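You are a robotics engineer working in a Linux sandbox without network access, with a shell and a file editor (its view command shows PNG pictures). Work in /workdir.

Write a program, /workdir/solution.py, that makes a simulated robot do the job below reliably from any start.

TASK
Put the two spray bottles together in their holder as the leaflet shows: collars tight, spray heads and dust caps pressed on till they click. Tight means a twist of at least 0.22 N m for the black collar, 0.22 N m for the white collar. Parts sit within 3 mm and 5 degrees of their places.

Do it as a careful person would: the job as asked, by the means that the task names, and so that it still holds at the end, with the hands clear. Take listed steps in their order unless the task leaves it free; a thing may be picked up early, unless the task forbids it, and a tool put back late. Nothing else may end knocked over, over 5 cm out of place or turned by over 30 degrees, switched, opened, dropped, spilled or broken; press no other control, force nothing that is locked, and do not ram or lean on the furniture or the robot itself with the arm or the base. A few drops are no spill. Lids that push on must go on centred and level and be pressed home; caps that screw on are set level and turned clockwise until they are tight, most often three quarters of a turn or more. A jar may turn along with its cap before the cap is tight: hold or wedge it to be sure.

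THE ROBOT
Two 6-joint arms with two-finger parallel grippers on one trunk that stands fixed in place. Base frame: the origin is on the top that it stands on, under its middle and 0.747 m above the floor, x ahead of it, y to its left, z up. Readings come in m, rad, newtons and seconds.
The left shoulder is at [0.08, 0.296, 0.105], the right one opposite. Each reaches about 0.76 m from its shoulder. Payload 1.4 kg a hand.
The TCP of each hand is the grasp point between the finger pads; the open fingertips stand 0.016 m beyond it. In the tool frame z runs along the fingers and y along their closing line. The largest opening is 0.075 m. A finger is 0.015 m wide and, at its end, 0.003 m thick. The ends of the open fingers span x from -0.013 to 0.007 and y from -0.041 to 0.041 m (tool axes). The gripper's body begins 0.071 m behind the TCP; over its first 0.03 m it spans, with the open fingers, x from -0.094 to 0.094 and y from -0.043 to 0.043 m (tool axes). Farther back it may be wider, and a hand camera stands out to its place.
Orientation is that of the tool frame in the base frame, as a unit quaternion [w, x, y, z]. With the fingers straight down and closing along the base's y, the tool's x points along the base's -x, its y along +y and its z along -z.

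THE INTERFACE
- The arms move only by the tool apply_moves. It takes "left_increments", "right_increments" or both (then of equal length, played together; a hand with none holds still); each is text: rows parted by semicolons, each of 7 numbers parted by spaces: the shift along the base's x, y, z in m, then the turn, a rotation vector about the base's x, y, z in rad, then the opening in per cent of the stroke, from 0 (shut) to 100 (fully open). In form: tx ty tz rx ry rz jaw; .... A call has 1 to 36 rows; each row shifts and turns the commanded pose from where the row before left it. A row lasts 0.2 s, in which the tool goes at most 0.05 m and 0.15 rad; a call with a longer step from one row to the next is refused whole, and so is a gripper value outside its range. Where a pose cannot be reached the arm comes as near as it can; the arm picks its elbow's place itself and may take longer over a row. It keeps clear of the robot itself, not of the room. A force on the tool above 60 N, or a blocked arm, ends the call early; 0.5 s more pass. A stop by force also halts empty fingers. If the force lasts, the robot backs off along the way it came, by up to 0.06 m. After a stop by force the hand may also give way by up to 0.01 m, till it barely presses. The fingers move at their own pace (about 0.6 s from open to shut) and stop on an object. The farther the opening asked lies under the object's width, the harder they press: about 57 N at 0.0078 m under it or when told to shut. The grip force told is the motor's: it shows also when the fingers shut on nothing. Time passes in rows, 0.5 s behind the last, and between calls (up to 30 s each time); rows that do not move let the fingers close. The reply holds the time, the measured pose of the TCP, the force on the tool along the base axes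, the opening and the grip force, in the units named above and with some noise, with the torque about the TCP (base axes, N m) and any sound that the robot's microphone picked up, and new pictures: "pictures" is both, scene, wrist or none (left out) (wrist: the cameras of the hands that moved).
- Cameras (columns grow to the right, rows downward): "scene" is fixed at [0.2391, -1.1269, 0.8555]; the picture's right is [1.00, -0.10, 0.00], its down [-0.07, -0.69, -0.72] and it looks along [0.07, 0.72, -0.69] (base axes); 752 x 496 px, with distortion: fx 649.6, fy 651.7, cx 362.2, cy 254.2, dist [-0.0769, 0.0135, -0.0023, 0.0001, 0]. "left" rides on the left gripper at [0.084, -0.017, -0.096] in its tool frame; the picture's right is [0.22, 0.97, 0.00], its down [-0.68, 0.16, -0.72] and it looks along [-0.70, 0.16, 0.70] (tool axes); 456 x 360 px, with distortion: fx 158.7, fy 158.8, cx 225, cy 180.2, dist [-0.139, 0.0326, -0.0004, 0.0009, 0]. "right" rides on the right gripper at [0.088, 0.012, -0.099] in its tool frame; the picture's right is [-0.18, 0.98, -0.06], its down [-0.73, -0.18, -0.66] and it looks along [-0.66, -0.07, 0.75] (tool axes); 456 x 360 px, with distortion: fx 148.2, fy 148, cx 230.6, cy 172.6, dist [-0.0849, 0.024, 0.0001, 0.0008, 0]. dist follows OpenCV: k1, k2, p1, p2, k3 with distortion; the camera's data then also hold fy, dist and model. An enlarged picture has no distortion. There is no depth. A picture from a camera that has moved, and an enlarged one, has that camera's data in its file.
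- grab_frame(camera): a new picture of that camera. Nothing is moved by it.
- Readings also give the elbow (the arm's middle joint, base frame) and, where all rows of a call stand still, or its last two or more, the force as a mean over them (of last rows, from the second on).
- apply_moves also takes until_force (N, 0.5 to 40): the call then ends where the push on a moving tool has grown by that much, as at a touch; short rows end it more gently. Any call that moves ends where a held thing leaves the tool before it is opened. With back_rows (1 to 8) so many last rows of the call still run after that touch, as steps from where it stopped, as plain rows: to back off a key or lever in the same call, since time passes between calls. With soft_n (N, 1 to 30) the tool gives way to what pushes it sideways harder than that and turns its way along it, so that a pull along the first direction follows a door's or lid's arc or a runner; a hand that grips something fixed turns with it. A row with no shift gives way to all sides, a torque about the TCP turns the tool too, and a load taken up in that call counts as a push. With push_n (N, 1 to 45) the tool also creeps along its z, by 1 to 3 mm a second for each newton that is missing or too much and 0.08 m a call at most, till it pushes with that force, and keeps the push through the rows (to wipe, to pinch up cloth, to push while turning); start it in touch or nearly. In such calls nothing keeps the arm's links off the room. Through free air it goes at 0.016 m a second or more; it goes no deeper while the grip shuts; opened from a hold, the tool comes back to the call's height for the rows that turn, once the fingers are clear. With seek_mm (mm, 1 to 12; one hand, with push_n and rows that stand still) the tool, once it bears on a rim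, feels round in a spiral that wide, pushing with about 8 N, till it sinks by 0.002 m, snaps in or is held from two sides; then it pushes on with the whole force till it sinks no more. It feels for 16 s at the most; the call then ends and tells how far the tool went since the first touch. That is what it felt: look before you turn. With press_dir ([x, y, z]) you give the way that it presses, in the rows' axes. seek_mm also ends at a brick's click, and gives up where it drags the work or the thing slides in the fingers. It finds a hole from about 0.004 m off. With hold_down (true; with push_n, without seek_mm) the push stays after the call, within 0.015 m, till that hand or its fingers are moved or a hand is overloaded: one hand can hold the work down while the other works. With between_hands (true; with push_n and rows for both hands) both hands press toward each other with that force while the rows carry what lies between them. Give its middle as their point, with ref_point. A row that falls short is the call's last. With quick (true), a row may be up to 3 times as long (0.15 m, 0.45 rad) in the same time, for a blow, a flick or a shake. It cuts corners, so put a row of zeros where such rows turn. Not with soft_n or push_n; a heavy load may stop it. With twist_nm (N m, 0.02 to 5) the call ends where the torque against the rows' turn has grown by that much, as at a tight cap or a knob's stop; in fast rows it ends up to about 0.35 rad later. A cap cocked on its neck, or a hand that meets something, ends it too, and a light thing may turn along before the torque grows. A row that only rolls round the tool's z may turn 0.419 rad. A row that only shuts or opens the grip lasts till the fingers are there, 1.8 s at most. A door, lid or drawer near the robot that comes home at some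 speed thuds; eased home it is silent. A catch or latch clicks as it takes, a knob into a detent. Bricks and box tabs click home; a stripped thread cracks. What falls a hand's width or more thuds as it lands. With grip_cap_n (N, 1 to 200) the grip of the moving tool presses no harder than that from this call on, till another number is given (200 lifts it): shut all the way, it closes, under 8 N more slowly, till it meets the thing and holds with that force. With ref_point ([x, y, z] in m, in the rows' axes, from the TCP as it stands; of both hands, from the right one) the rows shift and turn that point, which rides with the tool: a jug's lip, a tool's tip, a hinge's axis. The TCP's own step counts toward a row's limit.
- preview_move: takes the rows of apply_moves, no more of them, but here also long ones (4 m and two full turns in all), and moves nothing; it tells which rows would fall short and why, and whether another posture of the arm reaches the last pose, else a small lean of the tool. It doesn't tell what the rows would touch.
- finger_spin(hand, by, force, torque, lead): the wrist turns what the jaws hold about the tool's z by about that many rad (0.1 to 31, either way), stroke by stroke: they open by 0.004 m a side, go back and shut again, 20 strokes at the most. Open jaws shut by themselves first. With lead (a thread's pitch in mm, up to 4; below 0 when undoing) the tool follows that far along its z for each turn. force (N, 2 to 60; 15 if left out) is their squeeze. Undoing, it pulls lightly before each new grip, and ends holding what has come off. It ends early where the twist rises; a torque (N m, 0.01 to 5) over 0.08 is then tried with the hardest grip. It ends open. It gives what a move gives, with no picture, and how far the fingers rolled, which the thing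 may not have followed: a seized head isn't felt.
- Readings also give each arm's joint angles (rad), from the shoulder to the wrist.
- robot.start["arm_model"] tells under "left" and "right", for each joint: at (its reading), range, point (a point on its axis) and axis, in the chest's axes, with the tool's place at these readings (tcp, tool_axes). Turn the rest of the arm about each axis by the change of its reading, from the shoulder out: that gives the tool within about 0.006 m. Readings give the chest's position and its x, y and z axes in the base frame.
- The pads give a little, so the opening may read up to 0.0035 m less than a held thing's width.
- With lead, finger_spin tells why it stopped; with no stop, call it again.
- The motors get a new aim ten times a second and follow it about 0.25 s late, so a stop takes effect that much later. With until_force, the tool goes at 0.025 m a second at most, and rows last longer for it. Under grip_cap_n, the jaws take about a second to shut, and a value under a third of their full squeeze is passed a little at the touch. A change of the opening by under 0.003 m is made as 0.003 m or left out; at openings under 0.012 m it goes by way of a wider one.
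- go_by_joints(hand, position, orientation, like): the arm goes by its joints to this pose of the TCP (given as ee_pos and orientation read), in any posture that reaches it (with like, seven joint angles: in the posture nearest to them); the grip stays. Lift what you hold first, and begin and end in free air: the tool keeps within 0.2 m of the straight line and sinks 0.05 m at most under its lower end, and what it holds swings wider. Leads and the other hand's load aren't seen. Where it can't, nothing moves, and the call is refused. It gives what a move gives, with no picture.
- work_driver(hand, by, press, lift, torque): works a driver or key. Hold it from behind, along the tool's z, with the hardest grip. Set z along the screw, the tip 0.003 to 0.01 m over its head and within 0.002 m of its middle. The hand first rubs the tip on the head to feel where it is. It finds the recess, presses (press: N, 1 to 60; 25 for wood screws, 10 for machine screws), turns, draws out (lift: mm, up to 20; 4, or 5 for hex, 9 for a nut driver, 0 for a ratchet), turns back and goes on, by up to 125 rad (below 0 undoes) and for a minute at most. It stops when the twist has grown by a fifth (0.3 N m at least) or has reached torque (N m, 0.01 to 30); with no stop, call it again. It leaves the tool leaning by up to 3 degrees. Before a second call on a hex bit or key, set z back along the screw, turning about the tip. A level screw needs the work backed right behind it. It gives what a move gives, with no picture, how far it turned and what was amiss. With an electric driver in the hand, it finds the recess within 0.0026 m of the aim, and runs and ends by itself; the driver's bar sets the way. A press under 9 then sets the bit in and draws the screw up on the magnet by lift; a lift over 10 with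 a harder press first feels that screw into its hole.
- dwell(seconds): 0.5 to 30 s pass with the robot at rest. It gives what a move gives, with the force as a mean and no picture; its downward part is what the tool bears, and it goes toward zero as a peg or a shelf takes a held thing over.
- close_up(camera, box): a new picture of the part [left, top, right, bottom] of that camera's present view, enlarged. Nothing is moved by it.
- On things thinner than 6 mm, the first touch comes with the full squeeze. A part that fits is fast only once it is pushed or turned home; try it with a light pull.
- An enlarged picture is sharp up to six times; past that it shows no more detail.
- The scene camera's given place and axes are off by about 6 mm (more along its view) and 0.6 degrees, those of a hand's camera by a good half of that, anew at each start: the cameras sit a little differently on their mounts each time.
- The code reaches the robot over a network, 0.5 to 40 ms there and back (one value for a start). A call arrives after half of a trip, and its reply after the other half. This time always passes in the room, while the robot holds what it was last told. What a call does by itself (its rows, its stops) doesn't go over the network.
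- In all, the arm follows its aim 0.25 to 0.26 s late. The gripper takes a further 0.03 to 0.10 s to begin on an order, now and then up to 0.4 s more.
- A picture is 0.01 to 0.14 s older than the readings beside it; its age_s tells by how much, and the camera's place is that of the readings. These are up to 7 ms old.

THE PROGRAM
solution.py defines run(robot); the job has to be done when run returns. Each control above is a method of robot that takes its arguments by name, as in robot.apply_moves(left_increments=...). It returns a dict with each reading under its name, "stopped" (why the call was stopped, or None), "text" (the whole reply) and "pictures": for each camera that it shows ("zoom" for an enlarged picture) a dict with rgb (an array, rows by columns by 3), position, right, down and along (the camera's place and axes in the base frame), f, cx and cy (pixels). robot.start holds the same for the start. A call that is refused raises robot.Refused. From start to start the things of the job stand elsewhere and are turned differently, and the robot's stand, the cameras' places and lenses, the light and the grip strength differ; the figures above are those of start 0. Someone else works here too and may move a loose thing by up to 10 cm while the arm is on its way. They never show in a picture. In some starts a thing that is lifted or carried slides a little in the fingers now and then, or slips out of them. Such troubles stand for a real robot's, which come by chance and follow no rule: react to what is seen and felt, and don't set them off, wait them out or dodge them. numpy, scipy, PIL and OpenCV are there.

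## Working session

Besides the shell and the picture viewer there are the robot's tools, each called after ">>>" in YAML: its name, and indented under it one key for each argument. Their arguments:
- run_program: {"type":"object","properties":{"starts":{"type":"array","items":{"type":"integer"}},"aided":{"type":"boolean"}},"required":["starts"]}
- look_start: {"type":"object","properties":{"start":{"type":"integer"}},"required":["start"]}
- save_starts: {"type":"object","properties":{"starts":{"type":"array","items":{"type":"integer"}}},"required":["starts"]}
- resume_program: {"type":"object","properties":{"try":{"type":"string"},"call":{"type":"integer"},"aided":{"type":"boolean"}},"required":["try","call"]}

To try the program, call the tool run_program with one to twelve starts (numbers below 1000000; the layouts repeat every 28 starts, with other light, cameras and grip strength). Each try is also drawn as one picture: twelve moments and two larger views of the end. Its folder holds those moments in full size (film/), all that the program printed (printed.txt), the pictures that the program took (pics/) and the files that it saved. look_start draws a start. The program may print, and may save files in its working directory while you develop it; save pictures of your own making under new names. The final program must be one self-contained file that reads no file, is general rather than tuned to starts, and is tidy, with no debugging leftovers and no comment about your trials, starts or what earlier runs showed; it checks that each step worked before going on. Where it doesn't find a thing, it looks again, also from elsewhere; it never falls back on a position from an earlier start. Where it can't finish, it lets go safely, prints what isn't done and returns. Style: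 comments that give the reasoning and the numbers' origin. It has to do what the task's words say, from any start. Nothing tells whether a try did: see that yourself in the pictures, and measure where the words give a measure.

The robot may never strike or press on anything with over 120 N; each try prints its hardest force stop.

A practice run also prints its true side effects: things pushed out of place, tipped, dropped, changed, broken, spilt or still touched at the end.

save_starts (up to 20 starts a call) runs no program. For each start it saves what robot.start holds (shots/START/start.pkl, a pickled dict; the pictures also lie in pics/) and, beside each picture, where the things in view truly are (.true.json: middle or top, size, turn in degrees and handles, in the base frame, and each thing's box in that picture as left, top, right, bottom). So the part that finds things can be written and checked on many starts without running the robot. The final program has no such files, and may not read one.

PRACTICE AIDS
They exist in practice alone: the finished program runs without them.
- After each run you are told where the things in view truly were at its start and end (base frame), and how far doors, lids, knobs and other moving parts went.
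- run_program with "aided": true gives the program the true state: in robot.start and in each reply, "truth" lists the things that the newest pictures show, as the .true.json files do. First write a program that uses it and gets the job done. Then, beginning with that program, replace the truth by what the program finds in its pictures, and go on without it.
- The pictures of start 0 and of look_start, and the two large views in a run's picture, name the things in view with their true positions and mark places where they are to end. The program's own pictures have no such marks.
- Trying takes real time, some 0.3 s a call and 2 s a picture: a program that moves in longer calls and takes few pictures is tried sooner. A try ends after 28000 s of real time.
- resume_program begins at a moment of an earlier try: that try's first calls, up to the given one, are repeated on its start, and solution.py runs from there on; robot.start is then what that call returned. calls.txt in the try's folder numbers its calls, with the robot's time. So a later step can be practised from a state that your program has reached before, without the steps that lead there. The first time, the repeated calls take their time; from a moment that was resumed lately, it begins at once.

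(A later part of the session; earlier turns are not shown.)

```bash
cd /workdir && wc -l src/*.py && ls exp tools runs | head -150
```

```text
   108 src/10_geometry.py
    82 src/20_kinematics.py
   251 src/30_shapes.py
   217 src/40_fitting.py
    82 src/50_calibration.py
   147 src/60_hand.py
   248 src/70_planner.py
   182 src/75_finding.py
   180 src/80_survey.py
   137 src/82_search.py
   157 src/84_grasping.py
   218 src/85_handling.py
  2009 total
exp:
e1.py
e10.py
e2.py
e3.py
e4.py
e5.py
e6.py
e7.py
e8.py
e9.py
errmodel.py
exp1.py
feas.py
fingerfit.py
h1.py
holderfit.py
partfit.py
phys.py
s1.py
s2.py
s3.py
s4.py
shapeopt.py
shapeopt2.py
t1.py

runs:
006_start1
006_start4
006_start8
008_start8
010_start8
011_start8
013_start8
017_start8
018_start8
019_start112
019_start113
019_start114
019_start115
019_start116
019_start117
019_start118
019_start119
019_start122
019_start126
019_start136
019_start137
020_start126
020_start136
021_start136
022_start118
022_start119
022_start126
022_start16
022_start30
022_start5
022_start56
022_start57
023_start57
024_start1
024_start14
024_start20
024_start24
024_start3
024_start8
025_start1
025_start14
025_start24
025_start3
025_start8
026_start24
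026_start3
026_start8
027_start15
027_start16
027_start24
027_start5
027_start8

tools:
build.py
dev.py
ed.py
lib.py
mock.py
mont.py
p.sh
viz.py
x.sh
```

```bash
cd /workdir && cat src/10_*.py src/20_*.py src/30_*.py
```

```text
import math
import re
from collections import namedtuple

import numpy as np
import cv2
from scipy import ndimage
from scipy.optimize import least_squares
from scipy.spatial import ConvexHull
from scipy.spatial.distance import cdist
from scipy.spatial.transform import Rotation

MM = 0.001
DEG = math.pi / 180
UP = np.array([0.0, 0.0, 1.0])


# ---------------------------------------------------------------------------------------------
# Geometry. A pose is a 4 x 4 matrix; most helpers also take stacks of them.
# ---------------------------------------------------------------------------------------------

def norm(v):
    return np.linalg.norm(v, axis=-1)


def unit(v):
    v = np.asarray(v, float)
    return v / np.maximum(norm(v), 1e-12)[..., None]


def rot(vector):
    return Rotation.from_rotvec(vector).as_matrix()


def rotvec(matrix):
    return Rotation.from_matrix(matrix).as_rotvec()


def about(axis, angle):
    """Rotation matrices about the x (0), y (1) or z (2) axis."""
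    angle = np.asarray(angle, float)
    R = np.zeros(angle.shape + (3, 3))
    i, j = (axis + 1) % 3, (axis + 2) % 3
    R[..., axis, axis] = 1
    R[..., i, i] = R[..., j, j] = np.cos(angle)
    R[..., j, i] = np.sin(angle)
    R[..., i, j] = -R[..., j, i]
    return R


def pose(R, p):
    R, p = np.asarray(R, float), np.asarray(p, float)
    T = np.zeros(np.broadcast_shapes(R.shape[:-2], p.shape[:-1]) + (4, 4))
    T[..., :3, :3], T[..., :3, 3], T[..., 3, 3] = R, p, 1
    return T


def inverse(T):
    R = np.swapaxes(T[..., :3, :3], -1, -2)
    return pose(R, -(R @ T[..., :3, 3:])[..., 0])


def carry(T, points):
    """Points given in the frame T, expressed in the frame that T is given in."""
    points = np.asarray(points, float)
    if points.ndim == 1:
        return T[..., :3, :3] @ points + T[..., :3, 3]
    return points @ np.swapaxes(T[..., :3, :3], -1, -2) + T[..., None, :3, 3]


def shifted(T, by):
    return pose(T[..., :3, :3], T[..., :3, 3] + by)


def nudged(T, step):
    """T shifted by step[:3] and turned about its own origin by step[3:6], both in outer axes."""
    return pose(rot(step[3:6]) @ T[:3, :3], T[:3, 3] + step[:3])


def between(A, B):
    """The step for which nudged(A, step) is B."""
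    turn = rotvec(B[..., :3, :3] @ np.swapaxes(A[..., :3, :3], -1, -2))
    return np.concatenate([B[..., :3, 3] - A[..., :3, 3], turn], -1)


def swing(a, b):
    """The shortest rotation vector that takes direction a to direction b."""
    normal = np.cross(a, b)
    return unit(normal) * math.atan2(norm(normal), np.dot(a, b))


def angle_between(a, b):
    return math.atan2(norm(np.cross(a, b)), np.dot(a, b))


def heading(angle):
    angle = np.asarray(angle, float)
    return np.stack([np.cos(angle), np.sin(angle), np.zeros_like(angle)], -1)


def wrap(angle):
    return (angle + math.pi) % (2 * math.pi) - math.pi


def upright(p, yaw=0.0):
    return pose(about(2, yaw), p)


# ---------------------------------------------------------------------------------------------
# The arm's links. The lengths are the distances between the joint axes of robot.start["arm_model"].
# ---------------------------------------------------------------------------------------------

SHOULDER = np.array([0.02, 0.0, 0.105])
UPPER_ARM = 0.264
FOREARM = np.array([0.245, 0.0, 0.06])
WRIST_DROP = 0.074
WRIST_TO_TCP = np.array([0.044, 0.0, 0.1663])
FINGERS_DOWN = np.diag([-1.0, 1.0, -1.0])
MASSES = [(1, 1.5, [0, 0, 0.13]), (2, 1.0, [0.12, 0, 0.055]), (3, 0.47, [0.005, 0, -0.06]),    # link, kg, centre
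          (4, 0.4, [0, 0, -0.035]), (5, 0.6, [-0.033, 0, -0.08])]
REAL_JOINTS = [0, 1, 3, 4, 5, 6]    # the third of the seven readings is a joint that this arm lacks


class Links:
    """Kinematics of one arm. Angles count as on the right arm; three of the left arm's are mirrored."""

    def __init__(self, model):
        self.foot = np.array([model["point"][0][0], model["point"][0][1], 0.0])
        mirrored = model["axis"][0][2] < 0
        self.sign = np.array([-1, 1, 1, 1, -1, -1]) if mirrored else np.ones(6)
        self.zero = np.array([0, 0, 0, 0, math.pi if mirrored else 0, 0])
        ends = self.from_readings(np.array(model["range"]).T)
        self.low, self.high = ends.min(0), ends.max(0)

    def from_readings(self, angles):
        return np.asarray(angles)[..., REAL_JOINTS] * self.sign + self.zero

    def frames(self, q):
        """Poses of the turret, upper arm, forearm, wrist link, roll motor and tool."""
        q = np.asarray(q, float)
        R1 = about(2, q[..., 0])
        R2 = R1 @ about(1, q[..., 1])
        R3 = R2 @ about(1, q[..., 2] - math.pi / 2)
        R4 = R3 @ about(1, q[..., 3] - math.pi / 2)
        R5 = R4 @ about(0, math.pi / 2 - q[..., 4])
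        R6 = R5 @ about(2, -q[..., 5]) @ FINGERS_DOWN
        shoulder = self.foot + R1 @ SHOULDER
        elbow = shoulder + R2[..., 2] * UPPER_ARM
        knuckle = elbow + R3 @ FOREARM
        wrist = knuckle - R4[..., 2] * WRIST_DROP
        return [pose(R1, self.foot), pose(R2, shoulder), pose(R3, elbow), pose(R4, knuckle),
                pose(R5, wrist), pose(R6, wrist + R6 @ WRIST_TO_TCP)]

    def tool(self, q):
        return self.frames(q)[-1]

    def joints(self, T):
        """The elbow-up joint angles for tool poses; NaN where the arm is too short."""
        R = T[..., :3, :3]
        wrist = T[..., :3, 3] - R @ WRIST_TO_TCP - self.foot
        q1 = np.arctan2(wrist[..., 1], wrist[..., 0])
        M = about(2, -q1) @ R @ FINGERS_DOWN
        pitch = np.arctan2(M[..., 0, 2], M[..., 2, 2])
        q5 = math.pi / 2 + np.arcsin(np.clip(M[..., 1, 2], -1, 1))
        q6 = np.arctan2(-M[..., 1, 0], M[..., 1, 1])
        out = norm(wrist[..., :2]) + WRIST_DROP * np.sin(pitch) - SHOULDER[0]
        up = wrist[..., 2] + WRIST_DROP * np.cos(pitch) - SHOULDER[2]
        span, fore = np.hypot(out, up), norm(FOREARM)
        with np.errstate(invalid="ignore"):
            bend = np.arccos((span ** 2 - UPPER_ARM ** 2 - fore ** 2) / (2 * UPPER_ARM * fore))
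        q2 = np.arctan2(out, up) - np.arctan2(fore * np.sin(bend), UPPER_ARM + fore * np.cos(bend))
        q3 = bend + math.atan2(FOREARM[2], FOREARM[0])
        return np.stack([q1, q2, q3, pitch + math.pi - q2 - q3, q5, q6], -1)

    def gravity(self, q):
        """The torque of the links' weight about each joint (N m), from rough masses for such an arm."""
        F = self.frames(q)
        torque = np.zeros(np.shape(q))
        for joint in range(1, 5):
            axis = -F[4][..., :3, 0] if joint == 4 else F[joint][..., :3, 1]
            for link, mass, centre in MASSES[joint - 1:]:
                lever = carry(F[link], centre) - F[joint][..., :3, 3]
                torque[..., joint] += 9.81 * mass * (lever[..., 0] * axis[..., 1] - lever[..., 1] * axis[..., 0])
        return torque

    def slack(self, q):
        """How far the joint nearest to an end is from it (rad); negative where out of reach."""
        return np.nan_to_num(np.minimum(q - self.low, self.high - q), nan=-9.0).min(-1)


# ---------------------------------------------------------------------------------------------
# Shapes. Each tells which of its edges an eye sees, and has convex hulls that hide other things.
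# ---------------------------------------------------------------------------------------------

def hull(points):
    """The planes (normal, offset) of the points' convex hull."""
    return np.unique(ConvexHull(points).equations.round(6), axis=0)


def moved_hull(planes, T, grow=0.0):
    """The planes of a hull after the pose T (which may also scale), pushed outward by grow."""
    scale = norm(T[:3, 0])
    normals = planes[:, :3] @ T[:3, :3].T / scale
    return np.column_stack([normals, planes[:, 3] * scale - normals @ T[:3, 3] - grow])


def hidden(points, eye, hulls):
    """Which of the points have one of the hulls between them and the eye."""
    result = np.zeros(len(points), bool)
    for planes in hulls:
        at_eye = planes[:, :3] @ eye + planes[:, 3]
        if at_eye.max() < 0:
            continue
        slope = points @ planes[:, :3].T + planes[:, 3] - at_eye
        slope[np.abs(slope) < 1e-12] = 1e-12
        crossing = -at_eye / slope
        enter = np.where(slope < 0, crossing, 0).max(1)
        leave = np.where(slope > 0, crossing, 1).min(1)
        result |= np.maximum(enter, 0) < np.minimum(leave, 1)
    return result


def outside(beyond):
    """Signed distance from a box, given how far a point lies beyond each of its pairs of faces."""
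    return norm(np.maximum(beyond, 0)) + np.minimum(beyond.max(-1), 0)


def box_distance(points, length, width, low, high):
    return outside(np.abs(points - UP * (low + high) / 2) - [length / 2, width / 2, (high - low) / 2])


def rod_distance(points, a, b):
    along = np.clip(((points - a) * (b - a)).sum(-1) / ((b - a) ** 2).sum(-1), 0, 1)
    return norm(points - a - along[..., None] * (b - a))


def box_corners(x, y, z):
    return np.array([[a, b, c] for a in x for b in y for c in z], float)


def circle(centre, radius, spacing):
    around = np.linspace(0, 2 * math.pi, max(12, int(2 * math.pi * radius / spacing)), endpoint=False)
    return centre + radius * heading(around), heading(around + math.pi / 2)


def stretch(a, b, spacing):
    count = max(1, round(norm(b - a) / spacing))
    return a + np.outer((np.arange(count) + 0.5) / count, b - a), np.tile(unit(b - a), (count, 1))


class Turned:
    """A part that is round about its z axis, which points up once the part is in its place.

    profile: (radius, z, shows as a ring) in mm, anticlockwise round the material.
    drums: (radius, from z, to z) in mm, cylinders that together enclose the part.
    spacing: mm between edge points. lean: how far its axis rises when it lies on its side.
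    """

    def __init__(self, scale, profile, drums, spacing, lean=0.0):
        profile, self.lean = np.array(profile, float), lean
        self.profile, self.rings = profile[:, :2] * MM * scale, profile[:, 2] > 0
        self.drums, self.spacing = np.array(drums) * MM * scale, spacing * MM
        self.radius = self.profile[:, 0].max()
        self.bottom, self.top = self.profile[:, 1].min(), self.profile[:, 1].max()
        self.middle = UP * (self.bottom + self.top) / 2
        rim = heading(np.arange(16) * math.pi / 8)
        pieces = [np.vstack([rim * r + UP * low, rim * r + UP * high]) for r, low, high in self.drums]
        self.hulls, self.corners = [hull(p) for p in pieces], np.vstack(pieces)
        # The section in 0.1 mm cells, shrunk by two so that a grazing ray does not count as blocked.
        half = (self.profile - [0, self.bottom]) / (0.1 * MM)
        width = int(half[:, 0].max()) + 4
        cells = np.zeros((int(half[:, 1].max()) + 8, 2 * width + 1), np.uint8)
        for side in (1, -1):
            cv2.fillPoly(cells, [np.round(half * [side, 1] + [width, 4]).astype(np.int32)], 1)
        self.section = cv2.erode(cells, np.ones((5, 5), np.uint8))[:, width:] > 0

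    def distance(self, points):
        r, low, high = self.drums.T
        z = points[..., 2:]
        return outside(np.stack([norm(points[..., :2])[..., None] - r, np.maximum(low - z, z - high)], -1)).min(-1)

    def balls(self):
        """Spheres (x, y, z, radius) that stand in for the part while it is carried."""
        found = []
        for r, low, high in self.drums:
            for z in np.linspace(low, high, 2 + int((high - low) / 0.02)):
                found += [[*(r * heading(a) + UP * z), 0] for a in np.arange(6) * math.pi / 3]
        return np.array(found)

    def blocks_itself(self, points, eye):
        steps = np.linspace(0.08, 1, 60) ** 2 * math.hypot(2 * self.radius, self.top - self.bottom)
        probes = points[:, None] + unit(eye - points)[:, None] * steps[:, None]
        rows = np.clip((probes[..., 2] - self.bottom) / (0.1 * MM) + 4.5, 0, self.section.shape[0] - 1)
        columns = np.minimum(norm(probes[..., :2]) / (0.1 * MM) + 0.5, self.section.shape[1] - 1)
        return self.section[rows.astype(int), columns.astype(int)].any(1)

    def edges(self, eye):
        found = []
        faces = np.diff(self.profile, axis=0)[:, ::-1] * [1, -1]    # outward normals as (radial, z)
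        for (r, z), ring, pair in zip(self.profile[1:], self.rings[1:], zip(faces, faces[1:])):
            points, tangents = circle(UP * z, r, self.spacing)
            # A soft bend of the profile shows only where one side of it faces the eye and one does not.
            towards = np.column_stack([points[:, :2] @ eye[:2] / r - r, np.full(len(points), eye[2] - z)])
            shows = ring | ((towards @ pair[0]) * (towards @ pair[1]) < 0)
            found.append((points[shows], tangents[shows]))
        bearing, away = math.atan2(eye[1], eye[0]), max(math.hypot(eye[0], eye[1]), 1e-9)
        for (r0, z0), (r1, z1) in zip(self.profile, self.profile[1:]):
            if z1 - z0 < 0.5 * MM:
                continue
            # The outline of a cone: the two straight lines on it whose normal is square to the ray.
            cosine = (r0 + (eye[2] - z0) * (r1 - r0) / (z1 - z0)) / away
            if abs(cosine) < 1:
                for side in heading(bearing + np.array([1, -1]) * math.acos(cosine)):
                    a, b = side * r0 + UP * z0, side * r1 + UP * z1
                    found.append(stretch(a, b, self.spacing / max(norm(np.cross(unit(b - a), unit(eye - a))), 0.1)))
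        points, tangents = (np.vstack(column) for column in zip(*found))
        seen = ~self.blocks_itself(points, eye)
        return points[seen], tangents[seen]


class Blocks:
    """Boxes (length, width, from z, to z, edge radius) on one axis, and circles (x, y, z, radius), in mm."""

    def __init__(self, scale, boxes, circles, spacing):
        self.boxes, self.spacing = np.array(boxes) * MM * scale, spacing * MM
        pieces = [box_corners((-l / 2, l / 2), (-w / 2, w / 2), (low, high)) for l, w, low, high, _ in self.boxes]
        self.hulls, self.corners = [hull(p) for p in pieces], np.vstack(pieces)
        self.cores = [moved_hull(h, np.eye(4), -0.1 * MM - box[4]) for h, box in zip(self.hulls, self.boxes)]
        self.top = self.corners[:, 2].max()
        self.middle = UP * self.top / 2
        self.sharp, self.rounded = [circle(c[:3], c[3], self.spacing / 2) for c in np.array(circles) * MM * scale], []
        for corners, rounding in zip(pieces, self.boxes[:, 4]):
            outward = np.sign(corners - corners.mean(0))
            core = corners - rounding * outward
            for i, j in [(i, i + bit) for bit in (1, 2, 4) for i in range(8) if not i & bit]:
                if rounding:
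                    self.rounded.append((*stretch(core[i], core[j], self.spacing), outward[i] + outward[j], rounding))
                elif outward[j, 2] > 0 or corners[i, 2] == 0:    # wood standing on wood shows no line
                    self.sharp.append(stretch(core[i], core[j], self.spacing))

    def distance(self, points):
        return np.min([box_distance(points, *box[:4]) for box in self.boxes], 0)

    def edges(self, eye):
        found = list(self.sharp)
        for points, tangents, outward, rounding in self.rounded:
            # A rounded edge shows only where the ray grazes it.
            normals = unit(np.cross(tangents, eye - points))
            normals *= np.sign(normals @ outward)[:, None]
            grazed = (normals * outward > -1e-9).all(1)
            found.append(((points + rounding * normals)[grazed], tangents[grazed]))
        points, tangents = (np.vstack(column) for column in zip(*found))
        seen = ~hidden(points, eye, self.cores)
        return points[seen], tangents[seen]


class Fingers:
    """The two wedge-shaped fingers in the tool frame, at a given opening."""

    # Cross sections from the tip back: z, x from and to, y from and to (outward from the opening), mm.
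    SECTIONS = [(14.2, -5.5, 7.0, -0.35, 2.0), (-13.6, -29.8, 7.5, 0.45, 6.7), (-45, -54, 6.7, 1.9, 20)]
    middle = np.zeros(3)

    def __init__(self, opening, sections=None):
        self.hulls, self.lines = [], []
        for side in (1, -1):
            cuts = [(box_corners(s[1:3], s[3:5] + opening / 2, s[:1]) * [1, side, 1])[[0, 1, 3, 2]]
                    for s in np.array(self.SECTIONS if sections is None else sections) * MM]
            self.hulls += [hull(np.vstack(pair)) for pair in zip(cuts, cuts[1:])]
            self.lines += [(a, b) for near, far in zip(cuts, cuts[1:]) for a, b in zip(near, far)]
            self.lines += list(zip(cuts[0], np.roll(cuts[0], 1, 0)))

    def edges(self, eye):
        """Only the outline: the faces are all the same dark grey."""
        points, tangents = (np.vstack(c) for c in zip(*[stretch(a, b, MM) for a, b in self.lines]))
        beyond = eye + 3 * (points - eye)
        aside = 0.3 * MM * unit(np.cross(tangents, points - eye))
        seen = hidden(beyond + aside, eye, self.hulls) != hidden(beyond - aside, eye, self.hulls)
        return points[seen], tangents[seen]


def make_shapes(scale):
    """The kit, as measured in enlarged pictures. All its pieces vary in size by one common factor."""
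    return {
        "holder": Blocks(scale, [(163, 95.9, 0, 7.5, 1.7), (126.8, 61.6, 7.5, 24.6, 0)],
                         [(x, 0, 24.6, 22.65) for x in (-32.7, 32.7)]
                         + [(x, y, 7.6, 3.75) for x in (-71.1, 71.1) for y in (-37.45, 37.45)], 4),
        "rack": Blocks(scale, [(106, 54.1, 0, 88.9, 0)], [], 3),
        "bottle": Turned(scale, [(0, 0, 0), (19.5, 0, 0), (21.8, 2, 0), (21.8, 58, 0), (21.45, 61, 0), (20.8, 64, 0),
                                 (20, 66.6, 0), (18.4, 69, 0), (16.5, 71.1, 0), (14.4, 73, 0), (10.05, 76.3, 1),
                                 (10.05, 90, 1), (7.85, 90, 1), (0, 90, 0)],
                         [(21.9, 0, 68), (17.5, 68, 75), (10.1, 75, 90)], 1.5),
        # The pump's origin is the underside of its flange, which rests on the rack or the bottle.
        "pump": Turned(scale, [(0, -81.5, 0), (2, -81.5, 1), (2, -20.5, 0), (5.8, -20.5, 1), (5.8, 0, 0), (9.75, 0, 0),
                               (9.75, 1.9, 1), (5.9, 1.9, 0), (5.9, 14.35, 1), (4.95, 15.35, 0), (2.9, 15.35, 1),
                               (2.9, 23.35, 1), (0, 23.35, 0)],
                       [(2, -81.5, -22), (5.8, -22, 0), (9.8, 0, 1.9), (5.9, 1.9, 15.4), (2.9, 15.4, 23.4)], 0.8, 5.5 * DEG),
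        "turret": Turned(scale, [(0, 0, 0), (6, 0, 0), (6, 14, 0), (0, 14, 0)], [(6, 0, 14)], 1),    # has the pump's colour
        "collar": Turned(scale, [(0, 0, 0), (10.8, 0, 1), (13.8, 0, 1), (13.7, 14.25, 1), (10.4, 14.25, 0),
                                 (10.4, 19.55, 1), (6.4, 19.55, 1), (0, 19.55, 0)],
                         [(14, 0, 14.3), (10.5, 14.3, 20)], 1),
        "head": Turned(scale, [(0, 0, 0), (3, 0, 1), (7.2, 0, 1), (7.2, 13.15, 1), (6.27, 14.15, 1), (0, 14.15, 0)],
                       [(7.2, 0, 14.2)], 0.7),
        "cap": Turned(scale, [(0, 0, 0), (11.3, 0, 1), (12.45, 0, 1), (12.45, 32.1, 0), (11.3, 33.6, 1), (0, 33.6, 0)],
                      [(12.5, 0, 33.6)], 1),
    }


class Leaflet:
    """The leaflet: a board that leans back 30 degrees over a flat foot. Its print faces -y."""

    WIDTH, LEAN, HEIGHT, FOOT = 0.425, 0.155, 0.268, 0.195    # it varies by 7 % as a whole

    def __init__(self, scale):
        self.corners = scale * np.array([[x, y, z] for x in (-self.WIDTH / 2, self.WIDTH / 2)
                                         for y, z in ((0, 0), (self.FOOT, 0), (self.LEAN, self.HEIGHT))])
        self.hulls = [hull(self.corners)]
        self.middle = (self.corners.min(0) + self.corners.max(0)) / 2

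    def distance(self, points):
        planes = self.hulls[0]
        return np.maximum((points @ planes[:, :3].T + planes[:, 3]).max(-1),
                          outside(np.abs(points - self.middle) - np.ptp(self.corners, axis=0) / 2))

    def edges(self, eye):
        rim = self.corners[[0, 3, 5, 2, 0]]
        return [np.vstack(c) for c in zip(*[stretch(a, b, 0.008) for a, b in zip(rim, rim[1:])])]


class Thing:
    """Something on the table. pose is None while it is in a hand or while its place is not known."""

    def __init__(self, name, shape, place=None):
        self.name, self.kind, self.shape, self.pose = name, name.split()[-1], shape, place
        self.last_seen = None

    @property
    def middle(self):
        return carry(self.pose, self.shape.middle)
```

```bash
cd /workdir && cat src/40_*.py src/50_*.py src/60_*.py
```

```text
# ---------------------------------------------------------------------------------------------
# Pictures, and fitting shapes to the edges in them.
# ---------------------------------------------------------------------------------------------

def sample(image, pixels):
    """The image at sub-pixel places (any leading shape), with the channels last."""
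    flat = np.asarray(pixels, np.float32).reshape(-1, 2)
    rows = np.concatenate([flat, np.zeros((1024 - len(flat) % 1024, 2), np.float32)]).reshape(-1, 1024, 2)
    values = cv2.remap(image, rows, None, cv2.INTER_LINEAR, borderMode=cv2.BORDER_REPLICATE)
    values = values.reshape(rows.shape[0] * 1024, -1)
    return values[:len(flat)].reshape(np.shape(pixels)[:-1] + values.shape[1:])


class Picture:
    """eye: the camera's pose in the table frame. masks, balls: what the robot itself hides, in the camera's frame."""

    def __init__(self, data):
        self.rgb = np.asarray(data["rgb"])
        self.size = np.array(self.rgb.shape[1::-1])
        self.focal = np.array([data["f"], data.get("fy", data["f"])])
        self.centre = np.array([data["cx"], data["cy"]])
        self.lens = data.get("dist")
        axes = np.array([data["right"], data["down"], data["along"]]).T
        self.told = pose(Rotation.from_matrix(axes).as_matrix(), data["position"])
        self.smooth = cv2.GaussianBlur(self.rgb.astype(np.float32), (0, 0), 0.8)
        self.eye, self.masks, self.balls = self.told, [], np.zeros((0, 4))
        self.fields = {}

    def project(self, points):
        """Pixels of points given in the camera's frame (right, down, along)."""
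        flat = points[..., :2] / np.maximum(points[..., 2:], 1e-3)
        if self.lens is not None:
            k1, k2, p1, p2, k3 = self.lens
            x, y = flat[..., :1], flat[..., 1:]
            rr = np.minimum(x * x + y * y, 25)
            flat = flat * (1 + rr * (k1 + rr * (k2 + rr * k3))) + np.concatenate(
                [2 * p1 * x * y + p2 * (rr + 2 * x * x), p1 * (rr + 2 * y * y) + 2 * p2 * x * y], -1)
        return flat * self.focal + self.centre

    def rays(self, pixels):
        flat = (np.asarray(pixels, float) - self.centre) / self.focal
        if self.lens is not None:
            flat = cv2.undistortPoints(flat.reshape(-1, 1, 2), np.eye(3), np.asarray(self.lens, float)).reshape(flat.shape)
        return unit(np.concatenate([flat, np.ones_like(flat[..., :1])], -1))

    def holds(self, pixels, border=3):
        return ((pixels >= border) & (pixels <= self.size - 1 - border)).all(-1)

    def sees(self, points, blockers=()):
        """Which points (in the camera's frame) are in the picture with nothing before them."""
        away = norm(points)
        seen = (points[:, 2] > np.maximum(0.02, 0.35 * away)) & self.holds(self.project(points))
        points, away = points[seen], away[seen, None]
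        along = points / away @ self.balls[:, :3].T
        behind = (along > 0) & (along < away) & (norm(self.balls[:, :3]) ** 2 - along ** 2 < self.balls[:, 3] ** 2)
        seen[seen] = ~behind.any(1) & ~hidden(points, np.zeros(3), [*self.masks, *blockers])
        return seen

    def field(self, blur):
        """Per pixel (cos, sin) of twice the edge normal's angle, fading to 0 where there is no edge.

        It tells which way an edge runs whatever its contrast, so it serves for black, white and
        clear parts in any light.
        """
        if blur not in self.fields:
            image = cv2.GaussianBlur(np.sqrt(self.rgb.astype(np.float32) + 8), (0, 0), blur)
            gx, gy = cv2.Scharr(image, -1, 1, 0, scale=1 / 32), cv2.Scharr(image, -1, 0, 1, scale=1 / 32)
            xx, yy, xy = (gx * gx).sum(2), (gy * gy).sum(2), (gx * gy).sum(2)
            grain = 12 * np.percentile((xx + yy)[::3, ::3], 35) + (0.1 / blur) ** 2
            self.fields[blur] = np.dstack([xx - yy, 2 * xy]) / (xx + yy + np.float32(grain))[..., None]
        return self.fields[blur]


class Outline:
    """The edge points of a shape that one picture can show, with the shape at pose T in the camera."""

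    def __init__(self, picture, shape, T, blockers=()):
        self.picture = picture
        points, tangents = shape.edges(np.linalg.solve(T[:3, :3], -T[:3, 3]))
        seen = picture.sees(carry(T, points), blockers)
        self.points, self.tangents = points[seen], tangents[seen]
        self.share = seen.sum() / max(len(seen), 1)

    def pixels(self, T):
        return self.picture.project(carry(T, self.points))

    def normals(self, T):
        along = unit(self.picture.project(carry(T, self.points + 0.1 * MM * self.tangents)) - self.pixels(T))
        return np.column_stack([-along[:, 1], along[:, 0]])

    def doubled(self, T):
        x, y = self.normals(T).T
        return np.column_stack([x * x - y * y, 2 * x * y])

    def agreement(self, T):
        """Per point, from -1 to 1: how well the picture has an edge there that runs the same way."""
        return (sample(self.picture.field(1.0), self.pixels(T)) * self.doubled(T)).sum(1)

    def slide(self, T, reach, step):
        """Mean agreement for all shifts of up to reach pixels, on a grid of step pixels."""
        count = int(reach / step) + 1
        field = cv2.blur(self.picture.field(1.0 if step < 3 else 1.5), (step | 1, step | 1))[::step, ::step]
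        field = np.pad(field, ((count + 1, count + 1), (count + 1, count + 1), (0, 0)))
        cells = np.round(self.pixels(T) / step).astype(int) + 1
        low, high = cells.min(0), cells.max(0) + 1
        stencil = np.zeros((high[1] - low[1], high[0] - low[0], 2), np.float32)
        np.add.at(stencil, (cells[:, 1] - low[1], cells[:, 0] - low[0]), self.doubled(T))
        window = field[low[1]:high[1] + 2 * count, low[0]:high[0] + 2 * count]
        shifts = np.arange(-count, count + 1) * step
        return cv2.matchTemplate(window, stencil, cv2.TM_CCORR) / len(cells), np.dstack(np.meshgrid(shifts, shifts))

    def crossings(self, T, reach):
        """Along each point's normal: where edges cross it (pixels) and how clear they are (0 to 1)."""
        pixels, normals = self.pixels(T), self.normals(T)
        offsets = np.arange(-reach - 1, reach + 1.01, 0.5)
        line = pixels[:, None] + offsets[:, None] * normals[:, None]
        beside = (normals[:, ::-1] * [1.5, -1.5])[:, None]
        colours = sum(sample(self.picture.smooth, line + k * beside) for k in (-1, 0, 1))
        slope = norm(colours[:, 2:] - colours[:, :-2])
        before, here, after = slope[:, :-2], slope[:, 1:-1], slope[:, 2:]
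        peak = (here > before) & (here >= after)
        places = offsets[2:-2] + 0.25 * (after - before) / np.maximum(2 * here - before - after, 1e-6) * peak
        runs = (sample(self.picture.field(1.0), line[:, 2:-2]) * self.doubled(T)[:, None]).sum(-1)
        # A ripple on the flank of a strong edge (sharpening leaves those) is not an edge of its own.
        leading = here / np.maximum(ndimage.maximum_filter1d(here, 13, axis=1), 1e-6)
        return places, peak * np.clip(runs, 0, 1) ** 2 * np.sqrt(leading)


class Fit:
    """Least-squares fit of parameters x so that shapes lie on the edges of their pictures.

    views: (picture, shape, blockers in that camera's frame); place(x): each shape's pose in its camera.
    The prior is 0 +- spread. reaches: how far (pixels) edges are sought in each round.
    """

    def __init__(self, views, place, spread, start=None, reaches=(7, 4, 2.5)):
        spread = np.asarray(spread, float)
        self.x = np.zeros(len(spread)) if start is None else np.array(start, float)
        self.score, self.share, self.information = 0.0, 0.0, np.zeros((len(spread),) * 2)
        for reach in reaches:
            self.outlines = [Outline(picture, shape, T, blockers)
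                             for (picture, shape, blockers), T in zip(views, place(self.x))]
            if sum(len(o.points) for o in self.outlines) < 12:
                self.score = 0.0
                break
            self.round(place, spread, reach)
            self.share = max(o.share for o in self.outlines)
        self.poses = place(self.x)
        self.surprise = norm(self.x / spread)

    def round(self, place, spread, reach):
        def pixels(x):
            return np.vstack([o.pixels(T) for o, T in zip(self.outlines, place(x))])

        pairs = list(zip(self.outlines, place(self.x)))
        normals, here = np.vstack([o.normals(T) for o, T in pairs]), pixels(self.x)
        places, clarity = (np.vstack(c) for c in zip(*[o.crossings(T, reach) for o, T in pairs]))
        J = np.column_stack([((pixels(self.x + step) - here) * normals).sum(1) for step in np.diag(spread) * 1e-3]) * 1e3
        rows, step = np.arange(len(J)), np.zeros(len(spread))
        for width in np.geomspace(0.6 * reach, max(0.25 * reach, 0.8), 6):
            gap = places - (J @ step)[:, None]
            trust = clarity * np.exp(-0.5 * (gap / width) ** 2)
            best = trust.argmax(1)
            # Neighbouring points err together, so each counts as if it were 2 pixels uncertain.
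            weight = trust[rows, best] / 2.0 ** 2
            normal = J.T @ (J * weight[:, None])
            step = np.linalg.solve(normal + np.eye(len(spread)), J.T @ (weight * places[rows, best]) - self.x / spread)
        self.x = self.x + step * spread
        self.information = normal / np.outer(spread, spread)
        self.support = trust[rows, best]
        self.score = self.support.mean()


def likely_places(picture, shape, guesses, blockers, reach, count=3):
    """Pairs of a guess's number and a pose near it (reach m across the view) at which the outline suits the picture."""
    found = []
    for number, T in enumerate(guesses):
        outline = Outline(picture, shape, T, blockers)
        if len(outline.points) < 12:
            continue
        middle = carry(T, shape.middle)
        span = min(reach * picture.focal[0] * norm(middle) / middle[2] ** 2, picture.size[0] / 2)
        step = int(np.clip(np.ptp(outline.pixels(T), axis=0).max() / 70, 1, 4))
        scores, shifts = outline.slide(T, span, step)
        scores = scores * (1 - 0.25 * (norm(shifts) / span) ** 2)
        tops = np.argwhere(scores == ndimage.maximum_filter(scores, 7))
        for row, column in tops[np.argsort(-scores[tuple(tops.T)])[:count]]:
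            ray = picture.rays(picture.project(middle) + shifts[row, column])
            found.append((scores[row, column], number, shifted(T, ray * middle[2] / ray[2] - middle)))
    return [f[1:] for f in sorted(found, key=lambda f: -f[0])[:count]]


def best_fit(fits):
    return max(fits, key=lambda fit: fit.score, default=None)


def fit_resting(picture, shape, guesses, blockers, reach, height=0.002, count=3):
    """Fit a shape that rests like one of the guesses (table frame), give or take reach sideways and height upward."""
    to_camera, fits = inverse(picture.eye), []
    for number, T in likely_places(picture, shape, to_camera @ np.array(guesses), blockers, reach, count):
        guess = guesses[number]
        middle = carry(guess, shape.middle)
        seen = carry(picture.eye @ T, shape.middle)
        ray = unit(seen - picture.eye[:3, 3])
        shift = seen - middle - (ray * (seen - middle)[2] / ray[2] if ray[2] < -0.3 else 0)

        def moved(x):
            return upright(middle + x[:3], x[3]) @ shifted(guess, -middle)

        widest = np.clip(np.ptp(picture.project(carry(T, shape.corners)), axis=0).max() / 14, 4, 14)
        fit = Fit([(picture, shape, blockers)], lambda x: [to_camera @ moved(x)], [0.03, 0.03, height, 0.3], [*shift, 0],
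                  np.geomspace(widest, 2.5, 4))
        fit.pose = moved(fit.x)
        fits.append(fit)
    return best_fit(fits)


# ---------------------------------------------------------------------------------------------
# Calibration. The readings are some degrees off, far more than the parts' play allows, so the arm
# is measured against the holder, which is screwed down. "Table frame": the base frame, made level
# with the table top and with z = 0 on it.
# ---------------------------------------------------------------------------------------------

class Calibration:
    # name: (expected value, spread), after the errors that the robot's description names.
    PRIORS = {
        "offset": ([0] * 6, [0.015, 0.015, 0.02, 0.06, 0.06, 0.06]),             # joint zeros, rad
        "flex": ([0, 0.0007, 0.0013, 0.004, 0.007, 0], [1e-6, 4e-4, 8e-4, 2e-3, 3e-3, 1e-6]),    # rad per N m
        "play": ([0.002, 0.0018], [0.0007, 0.0007]),                             # turret, wrist; rad
        "skew": ([0], [0.001]),                                                  # the arm beside its turret's axis
        "stand": ([0, 0, 0.002, 0, -0.015], [0.012, 0.012, 0.007, 0.01, 0.01]),  # shift and lean of the foot
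        "mount": ([0] * 6, [0.005] * 3 + [0.006] * 3),                           # hand camera
        "holder": ([0] * 3, [0.05, 0.05, 0.2]),                                  # x, y, turn
        "scale": ([1], [0.04]),
    }

    def __init__(self, links, told_mount, first_holder=np.eye(4), **priors):
        self.links, self.told_mount, self.first_holder = links, told_mount, first_holder
        self.mean, self.spread = (np.concatenate(c) for c in zip(*{**self.PRIORS, **priors}.values()))
        self.hand_views, self.finger_views = [], []
        self.adopt(np.zeros(len(self.mean)))

    def adopt(self, x):
        self.x = x
        cuts = np.cumsum([len(mean) for mean, _ in self.PRIORS.values()])
        self.value = value = dict(zip(self.PRIORS, np.split(self.mean + self.spread * x, cuts)))
        self.stand = pose(rot([*value["stand"][3:], 0]), self.links.foot + value["stand"][:3]) @ upright(-self.links.foot)
        self.mount = nudged(self.told_mount, value["mount"])
        self.holder = nudged(self.first_holder, np.insert(value["holder"], 2, [0, 0, 0]))
        self.scale = value["scale"][0]

    def error(self, q, lag):
        """True joint angles less the read ones. lag (-1 to 1): where the turret sits in its play."""
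        torque = self.links.gravity(q)
        error = self.value["offset"] + self.value["flex"] * torque
        error[..., 0] += self.value["play"][0] * lag
        error[..., 3:5] += self.value["play"][1] * np.tanh(torque[..., 3:5] / 0.05)
        return error

    def tool(self, q, lag=0.0):
        """The true tool pose in the table frame for read joint angles."""
        return self.stand @ shifted(self.links.tool(q + self.error(q, lag)), self.skew(q))

    def skew(self, q):
        return self.value["skew"] * heading(q[..., 0] + math.pi / 2)

    def joints(self, T):
        """The true joint angles for tool poses in the table frame."""
        T = inverse(self.stand) @ T
        return self.links.joints(shifted(T, -self.skew(self.links.joints(T))))

    def reading(self, true_joints):
        """What the joints read when they truly stand at these angles."""
        return true_joints - self.error(true_joints - self.error(true_joints, 0.0), 0.0)

    @staticmethod
    def weight(fit, shift, turn):
        """Whitening matrix of a six-parameter fit, with a floor for what the model leaves out."""
        spread = np.linalg.inv(fit.information + np.eye(6)) + np.diag([shift ** 2] * 3 + [turn ** 2] * 3)
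        return np.linalg.cholesky(np.linalg.inv(spread)).T

    def misfits(self):
        """Whitened errors, a row for each view. The holder was fitted at scale 1."""
        rows = [weight @ between(seen, inverse(self.mount)) for seen, weight in self.finger_views]
        if self.hand_views:
            q, lag, seen, weight = (np.array(c) for c in zip(*self.hand_views))
            expected = inverse(self.tool(q, lag) @ self.mount) @ self.holder
            expected[:, :3, 3] /= self.scale
            rows += list((weight @ between(seen, expected)[..., None])[..., 0])
        return np.array(rows)

    def solve(self):
        def residuals(x):
            self.adopt(x)
            return np.concatenate([self.misfits().ravel(), x])

        self.adopt(least_squares(residuals, self.x, loss="soft_l1", f_scale=2.0, max_nfev=40).x)


# ---------------------------------------------------------------------------------------------
# The working hand: moves given in the table frame, and its camera.
# ---------------------------------------------------------------------------------------------

STROKE = 0.075
ROW_SECONDS = 0.2
MOST_ROWS = 36
STIFFNESS = np.array([80, 80, 80, 10, 10, 10])     # N m per rad, from the force read when a joint is off its aim
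MOST_BIAS = np.array([0.003] * 3 + [0.02] * 3)     # friction explains no more; beyond it something is in the way


class Trouble(Exception):
    """A step did not go as it should."""


def close_up(robot, camera, whole, points):
    """An enlarged picture round points in the camera's frame, or None if they are out of view."""
    pixels = whole.project(points[points[:, 2] > 0.01])
    if not whole.holds(pixels).any():
        return None
    low, high = np.maximum(pixels.min(0), 0), np.minimum(pixels.max(0), whole.size - 1)
    half = whole.size / 2 * min(max(((high - low) / whole.size).max(), 1 / 6), 0.98)    # sharp up to six times
    middle = np.clip((low + high) / 2, half, whole.size - half)
    box = [int(round(v)) for v in (*(middle - half), *(middle + half))]
    return Picture(robot.close_up(camera=camera, box=box)["pictures"]["zoom"])


class Hand:
    def __init__(self, robot, side):
        self.robot, self.side = robot, side
        model = robot.start["arm_model"][side]
        self.links = Links(model)
        self.q, self.lag = self.links.from_readings(model["at"]), 0.0
        self.aim = self.links.tool(self.q)    # the commanded pose, in the readings' terms
        self.whole = Picture(robot.start["pictures"][side])
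        self.calibration = Calibration(self.links, inverse(self.aim) @ self.whole.told)
        self.bias, self.clicked = np.zeros(6), False
        self.note(robot.start)
        self.asked_opening = min(self.opening, STROKE)

    def note(self, reply):
        w, x, y, z = reply[self.side + "_orientation"]
        self.read = pose(Rotation.from_quat([x, y, z, w]).as_matrix(), reply[self.side + "_ee_pos"])
        coarse, fine = self.links.from_readings(reply[self.side + "_joint angles"]), self.links.joints(self.read)
        self.turn_to(fine if np.abs(fine - coarse).max() < 0.03 else coarse)
        self.opening = reply[self.side + "_width"]
        self.force = np.array(reply.get(self.side + "_mean force", reply[self.side + "_wrist_force"]))
        self.clicked |= bool(re.search(r"heard.*(snap|click)", reply.get("text", "")))
        return reply

    def turn_to(self, q):
        play = max(self.calibration.value["play"][0], 1e-4)
        self.lag, self.q = float(np.clip(self.lag - (q[0] - self.q[0]) / play, -1, 1)), q

    @property
    def tool(self):
        return self.calibration.tool(self.q, self.lag)

    @property
    def joints(self):
        return self.q + self.calibration.error(self.q, self.lag)

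    def rows(self, steps):
        jaw = 100 * self.asked_opening / STROKE
        return {self.side + "_increments": "; ".join(" ".join(f"{v:.6f}" for v in (*step, jaw)) for step in steps)}

    def play(self, steps, **options):
        """Run rows of steps, in as many calls as it takes; ends at the first call that is stopped."""
        for first in range(0, len(steps), MOST_ROWS):
            part = steps[first:first + MOST_ROWS]
            reply = self.note(self.robot.apply_moves(**self.rows(part), **options))
            for step in part:
                self.aim = nudged(self.aim, step)
            if reply["stopped"] or "push_n" in options or "soft_n" in options:
                self.aim = self.read
            if reply["stopped"]:
                break
        return reply

    def steps_through(self, true_joints):
        aims = np.concatenate([[self.aim], self.links.tool(self.calibration.reading(true_joints))])
        steps = []
        for step in between(aims[:-1], aims[1:]):
            pieces = math.ceil(max(norm(step[:3]) / 0.048, norm(step[3:]) / 0.145, 1e-6))
            steps += [step / pieces] * pieces
        return steps

    def follow(self, true_joints):
        reply = self.play(self.steps_through(true_joints) + [np.zeros(6)])
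        if reply["stopped"]:
            raise Trouble(f"the arm was stopped on its way ({reply['stopped']})")

    def step_to(self, T):
        """The step from the present aim to the one that brings the tool to T."""
        q = self.calibration.joints(T)
        if not self.links.slack(self.calibration.reading(q)) > -0.01:
            raise Trouble("a pose is out of reach")
        return between(self.aim, self.links.tool(self.calibration.reading(q)))

    def glide(self, step, speed=0.08, **options):
        count = math.ceil(max(norm(step[:3]) / (speed * ROW_SECONDS), norm(step[3:]) / 0.1, 1))
        return self.play([step / count] * count + [np.zeros(6)], **options)

    def line(self, T, speed=0.08, **options):
        return self.glide(self.step_to(T), speed, **options)

    def pursue(self, T, speed=0.05, upward=0.7):
        """Go to T and learn by how much friction and load keep the tool off its aim; returns that miss.

        upward: the share of the miss in height that is learnt; none, where something may be in the way.
        """
        reply = self.line(nudged(T, self.bias), speed)
        if reply["stopped"]:
            raise Trouble(f"the arm was stopped ({reply['stopped']})")
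        miss = between(self.tool, T)
        self.bias = np.clip(self.bias + miss * [0.7, 0.7, upward, 0.4, 0.4, 0.4], -MOST_BIAS, MOST_BIAS)
        return miss

    def settle(self, T, within=0.5 * MM, speed=0.05):
        self.bias = np.zeros(6)
        for _ in range(6):
            if norm(self.pursue(T, speed)[:3]) < within:
                break

    def relax(self):
        """Take the aim back to where the tool is, so that it does not spring when it lets go."""
        self.glide(between(self.aim, self.read))

    def leverage(self, q, point):
        """For true joint angles: how a point fixed to the tool moves with each joint, a row per joint."""
        tools = self.links.tool(q[..., None, :] + np.vstack([np.zeros(6), 1e-5 * np.eye(6)]))
        places = carry(tools, point)
        return (places[..., 1:, :] - places[..., :1, :]) / 1e-5

    def bearing_down(self, T, force, point):
        """The joint angles to aim for, so that the tool at T pushes straight down through that point of its own.

        Aiming the tool itself lower would not do: the soft wrist would turn that into a sideways shove.
        """
        q = self.calibration.joints(T)
        return q - force * self.leverage(q, point)[..., 2] / STIFFNESS

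    def grip(self, opening, **options):
        self.asked_opening = float(np.clip(opening, 0, STROKE))
        return self.play([np.zeros(6)] * 2, **options)
```

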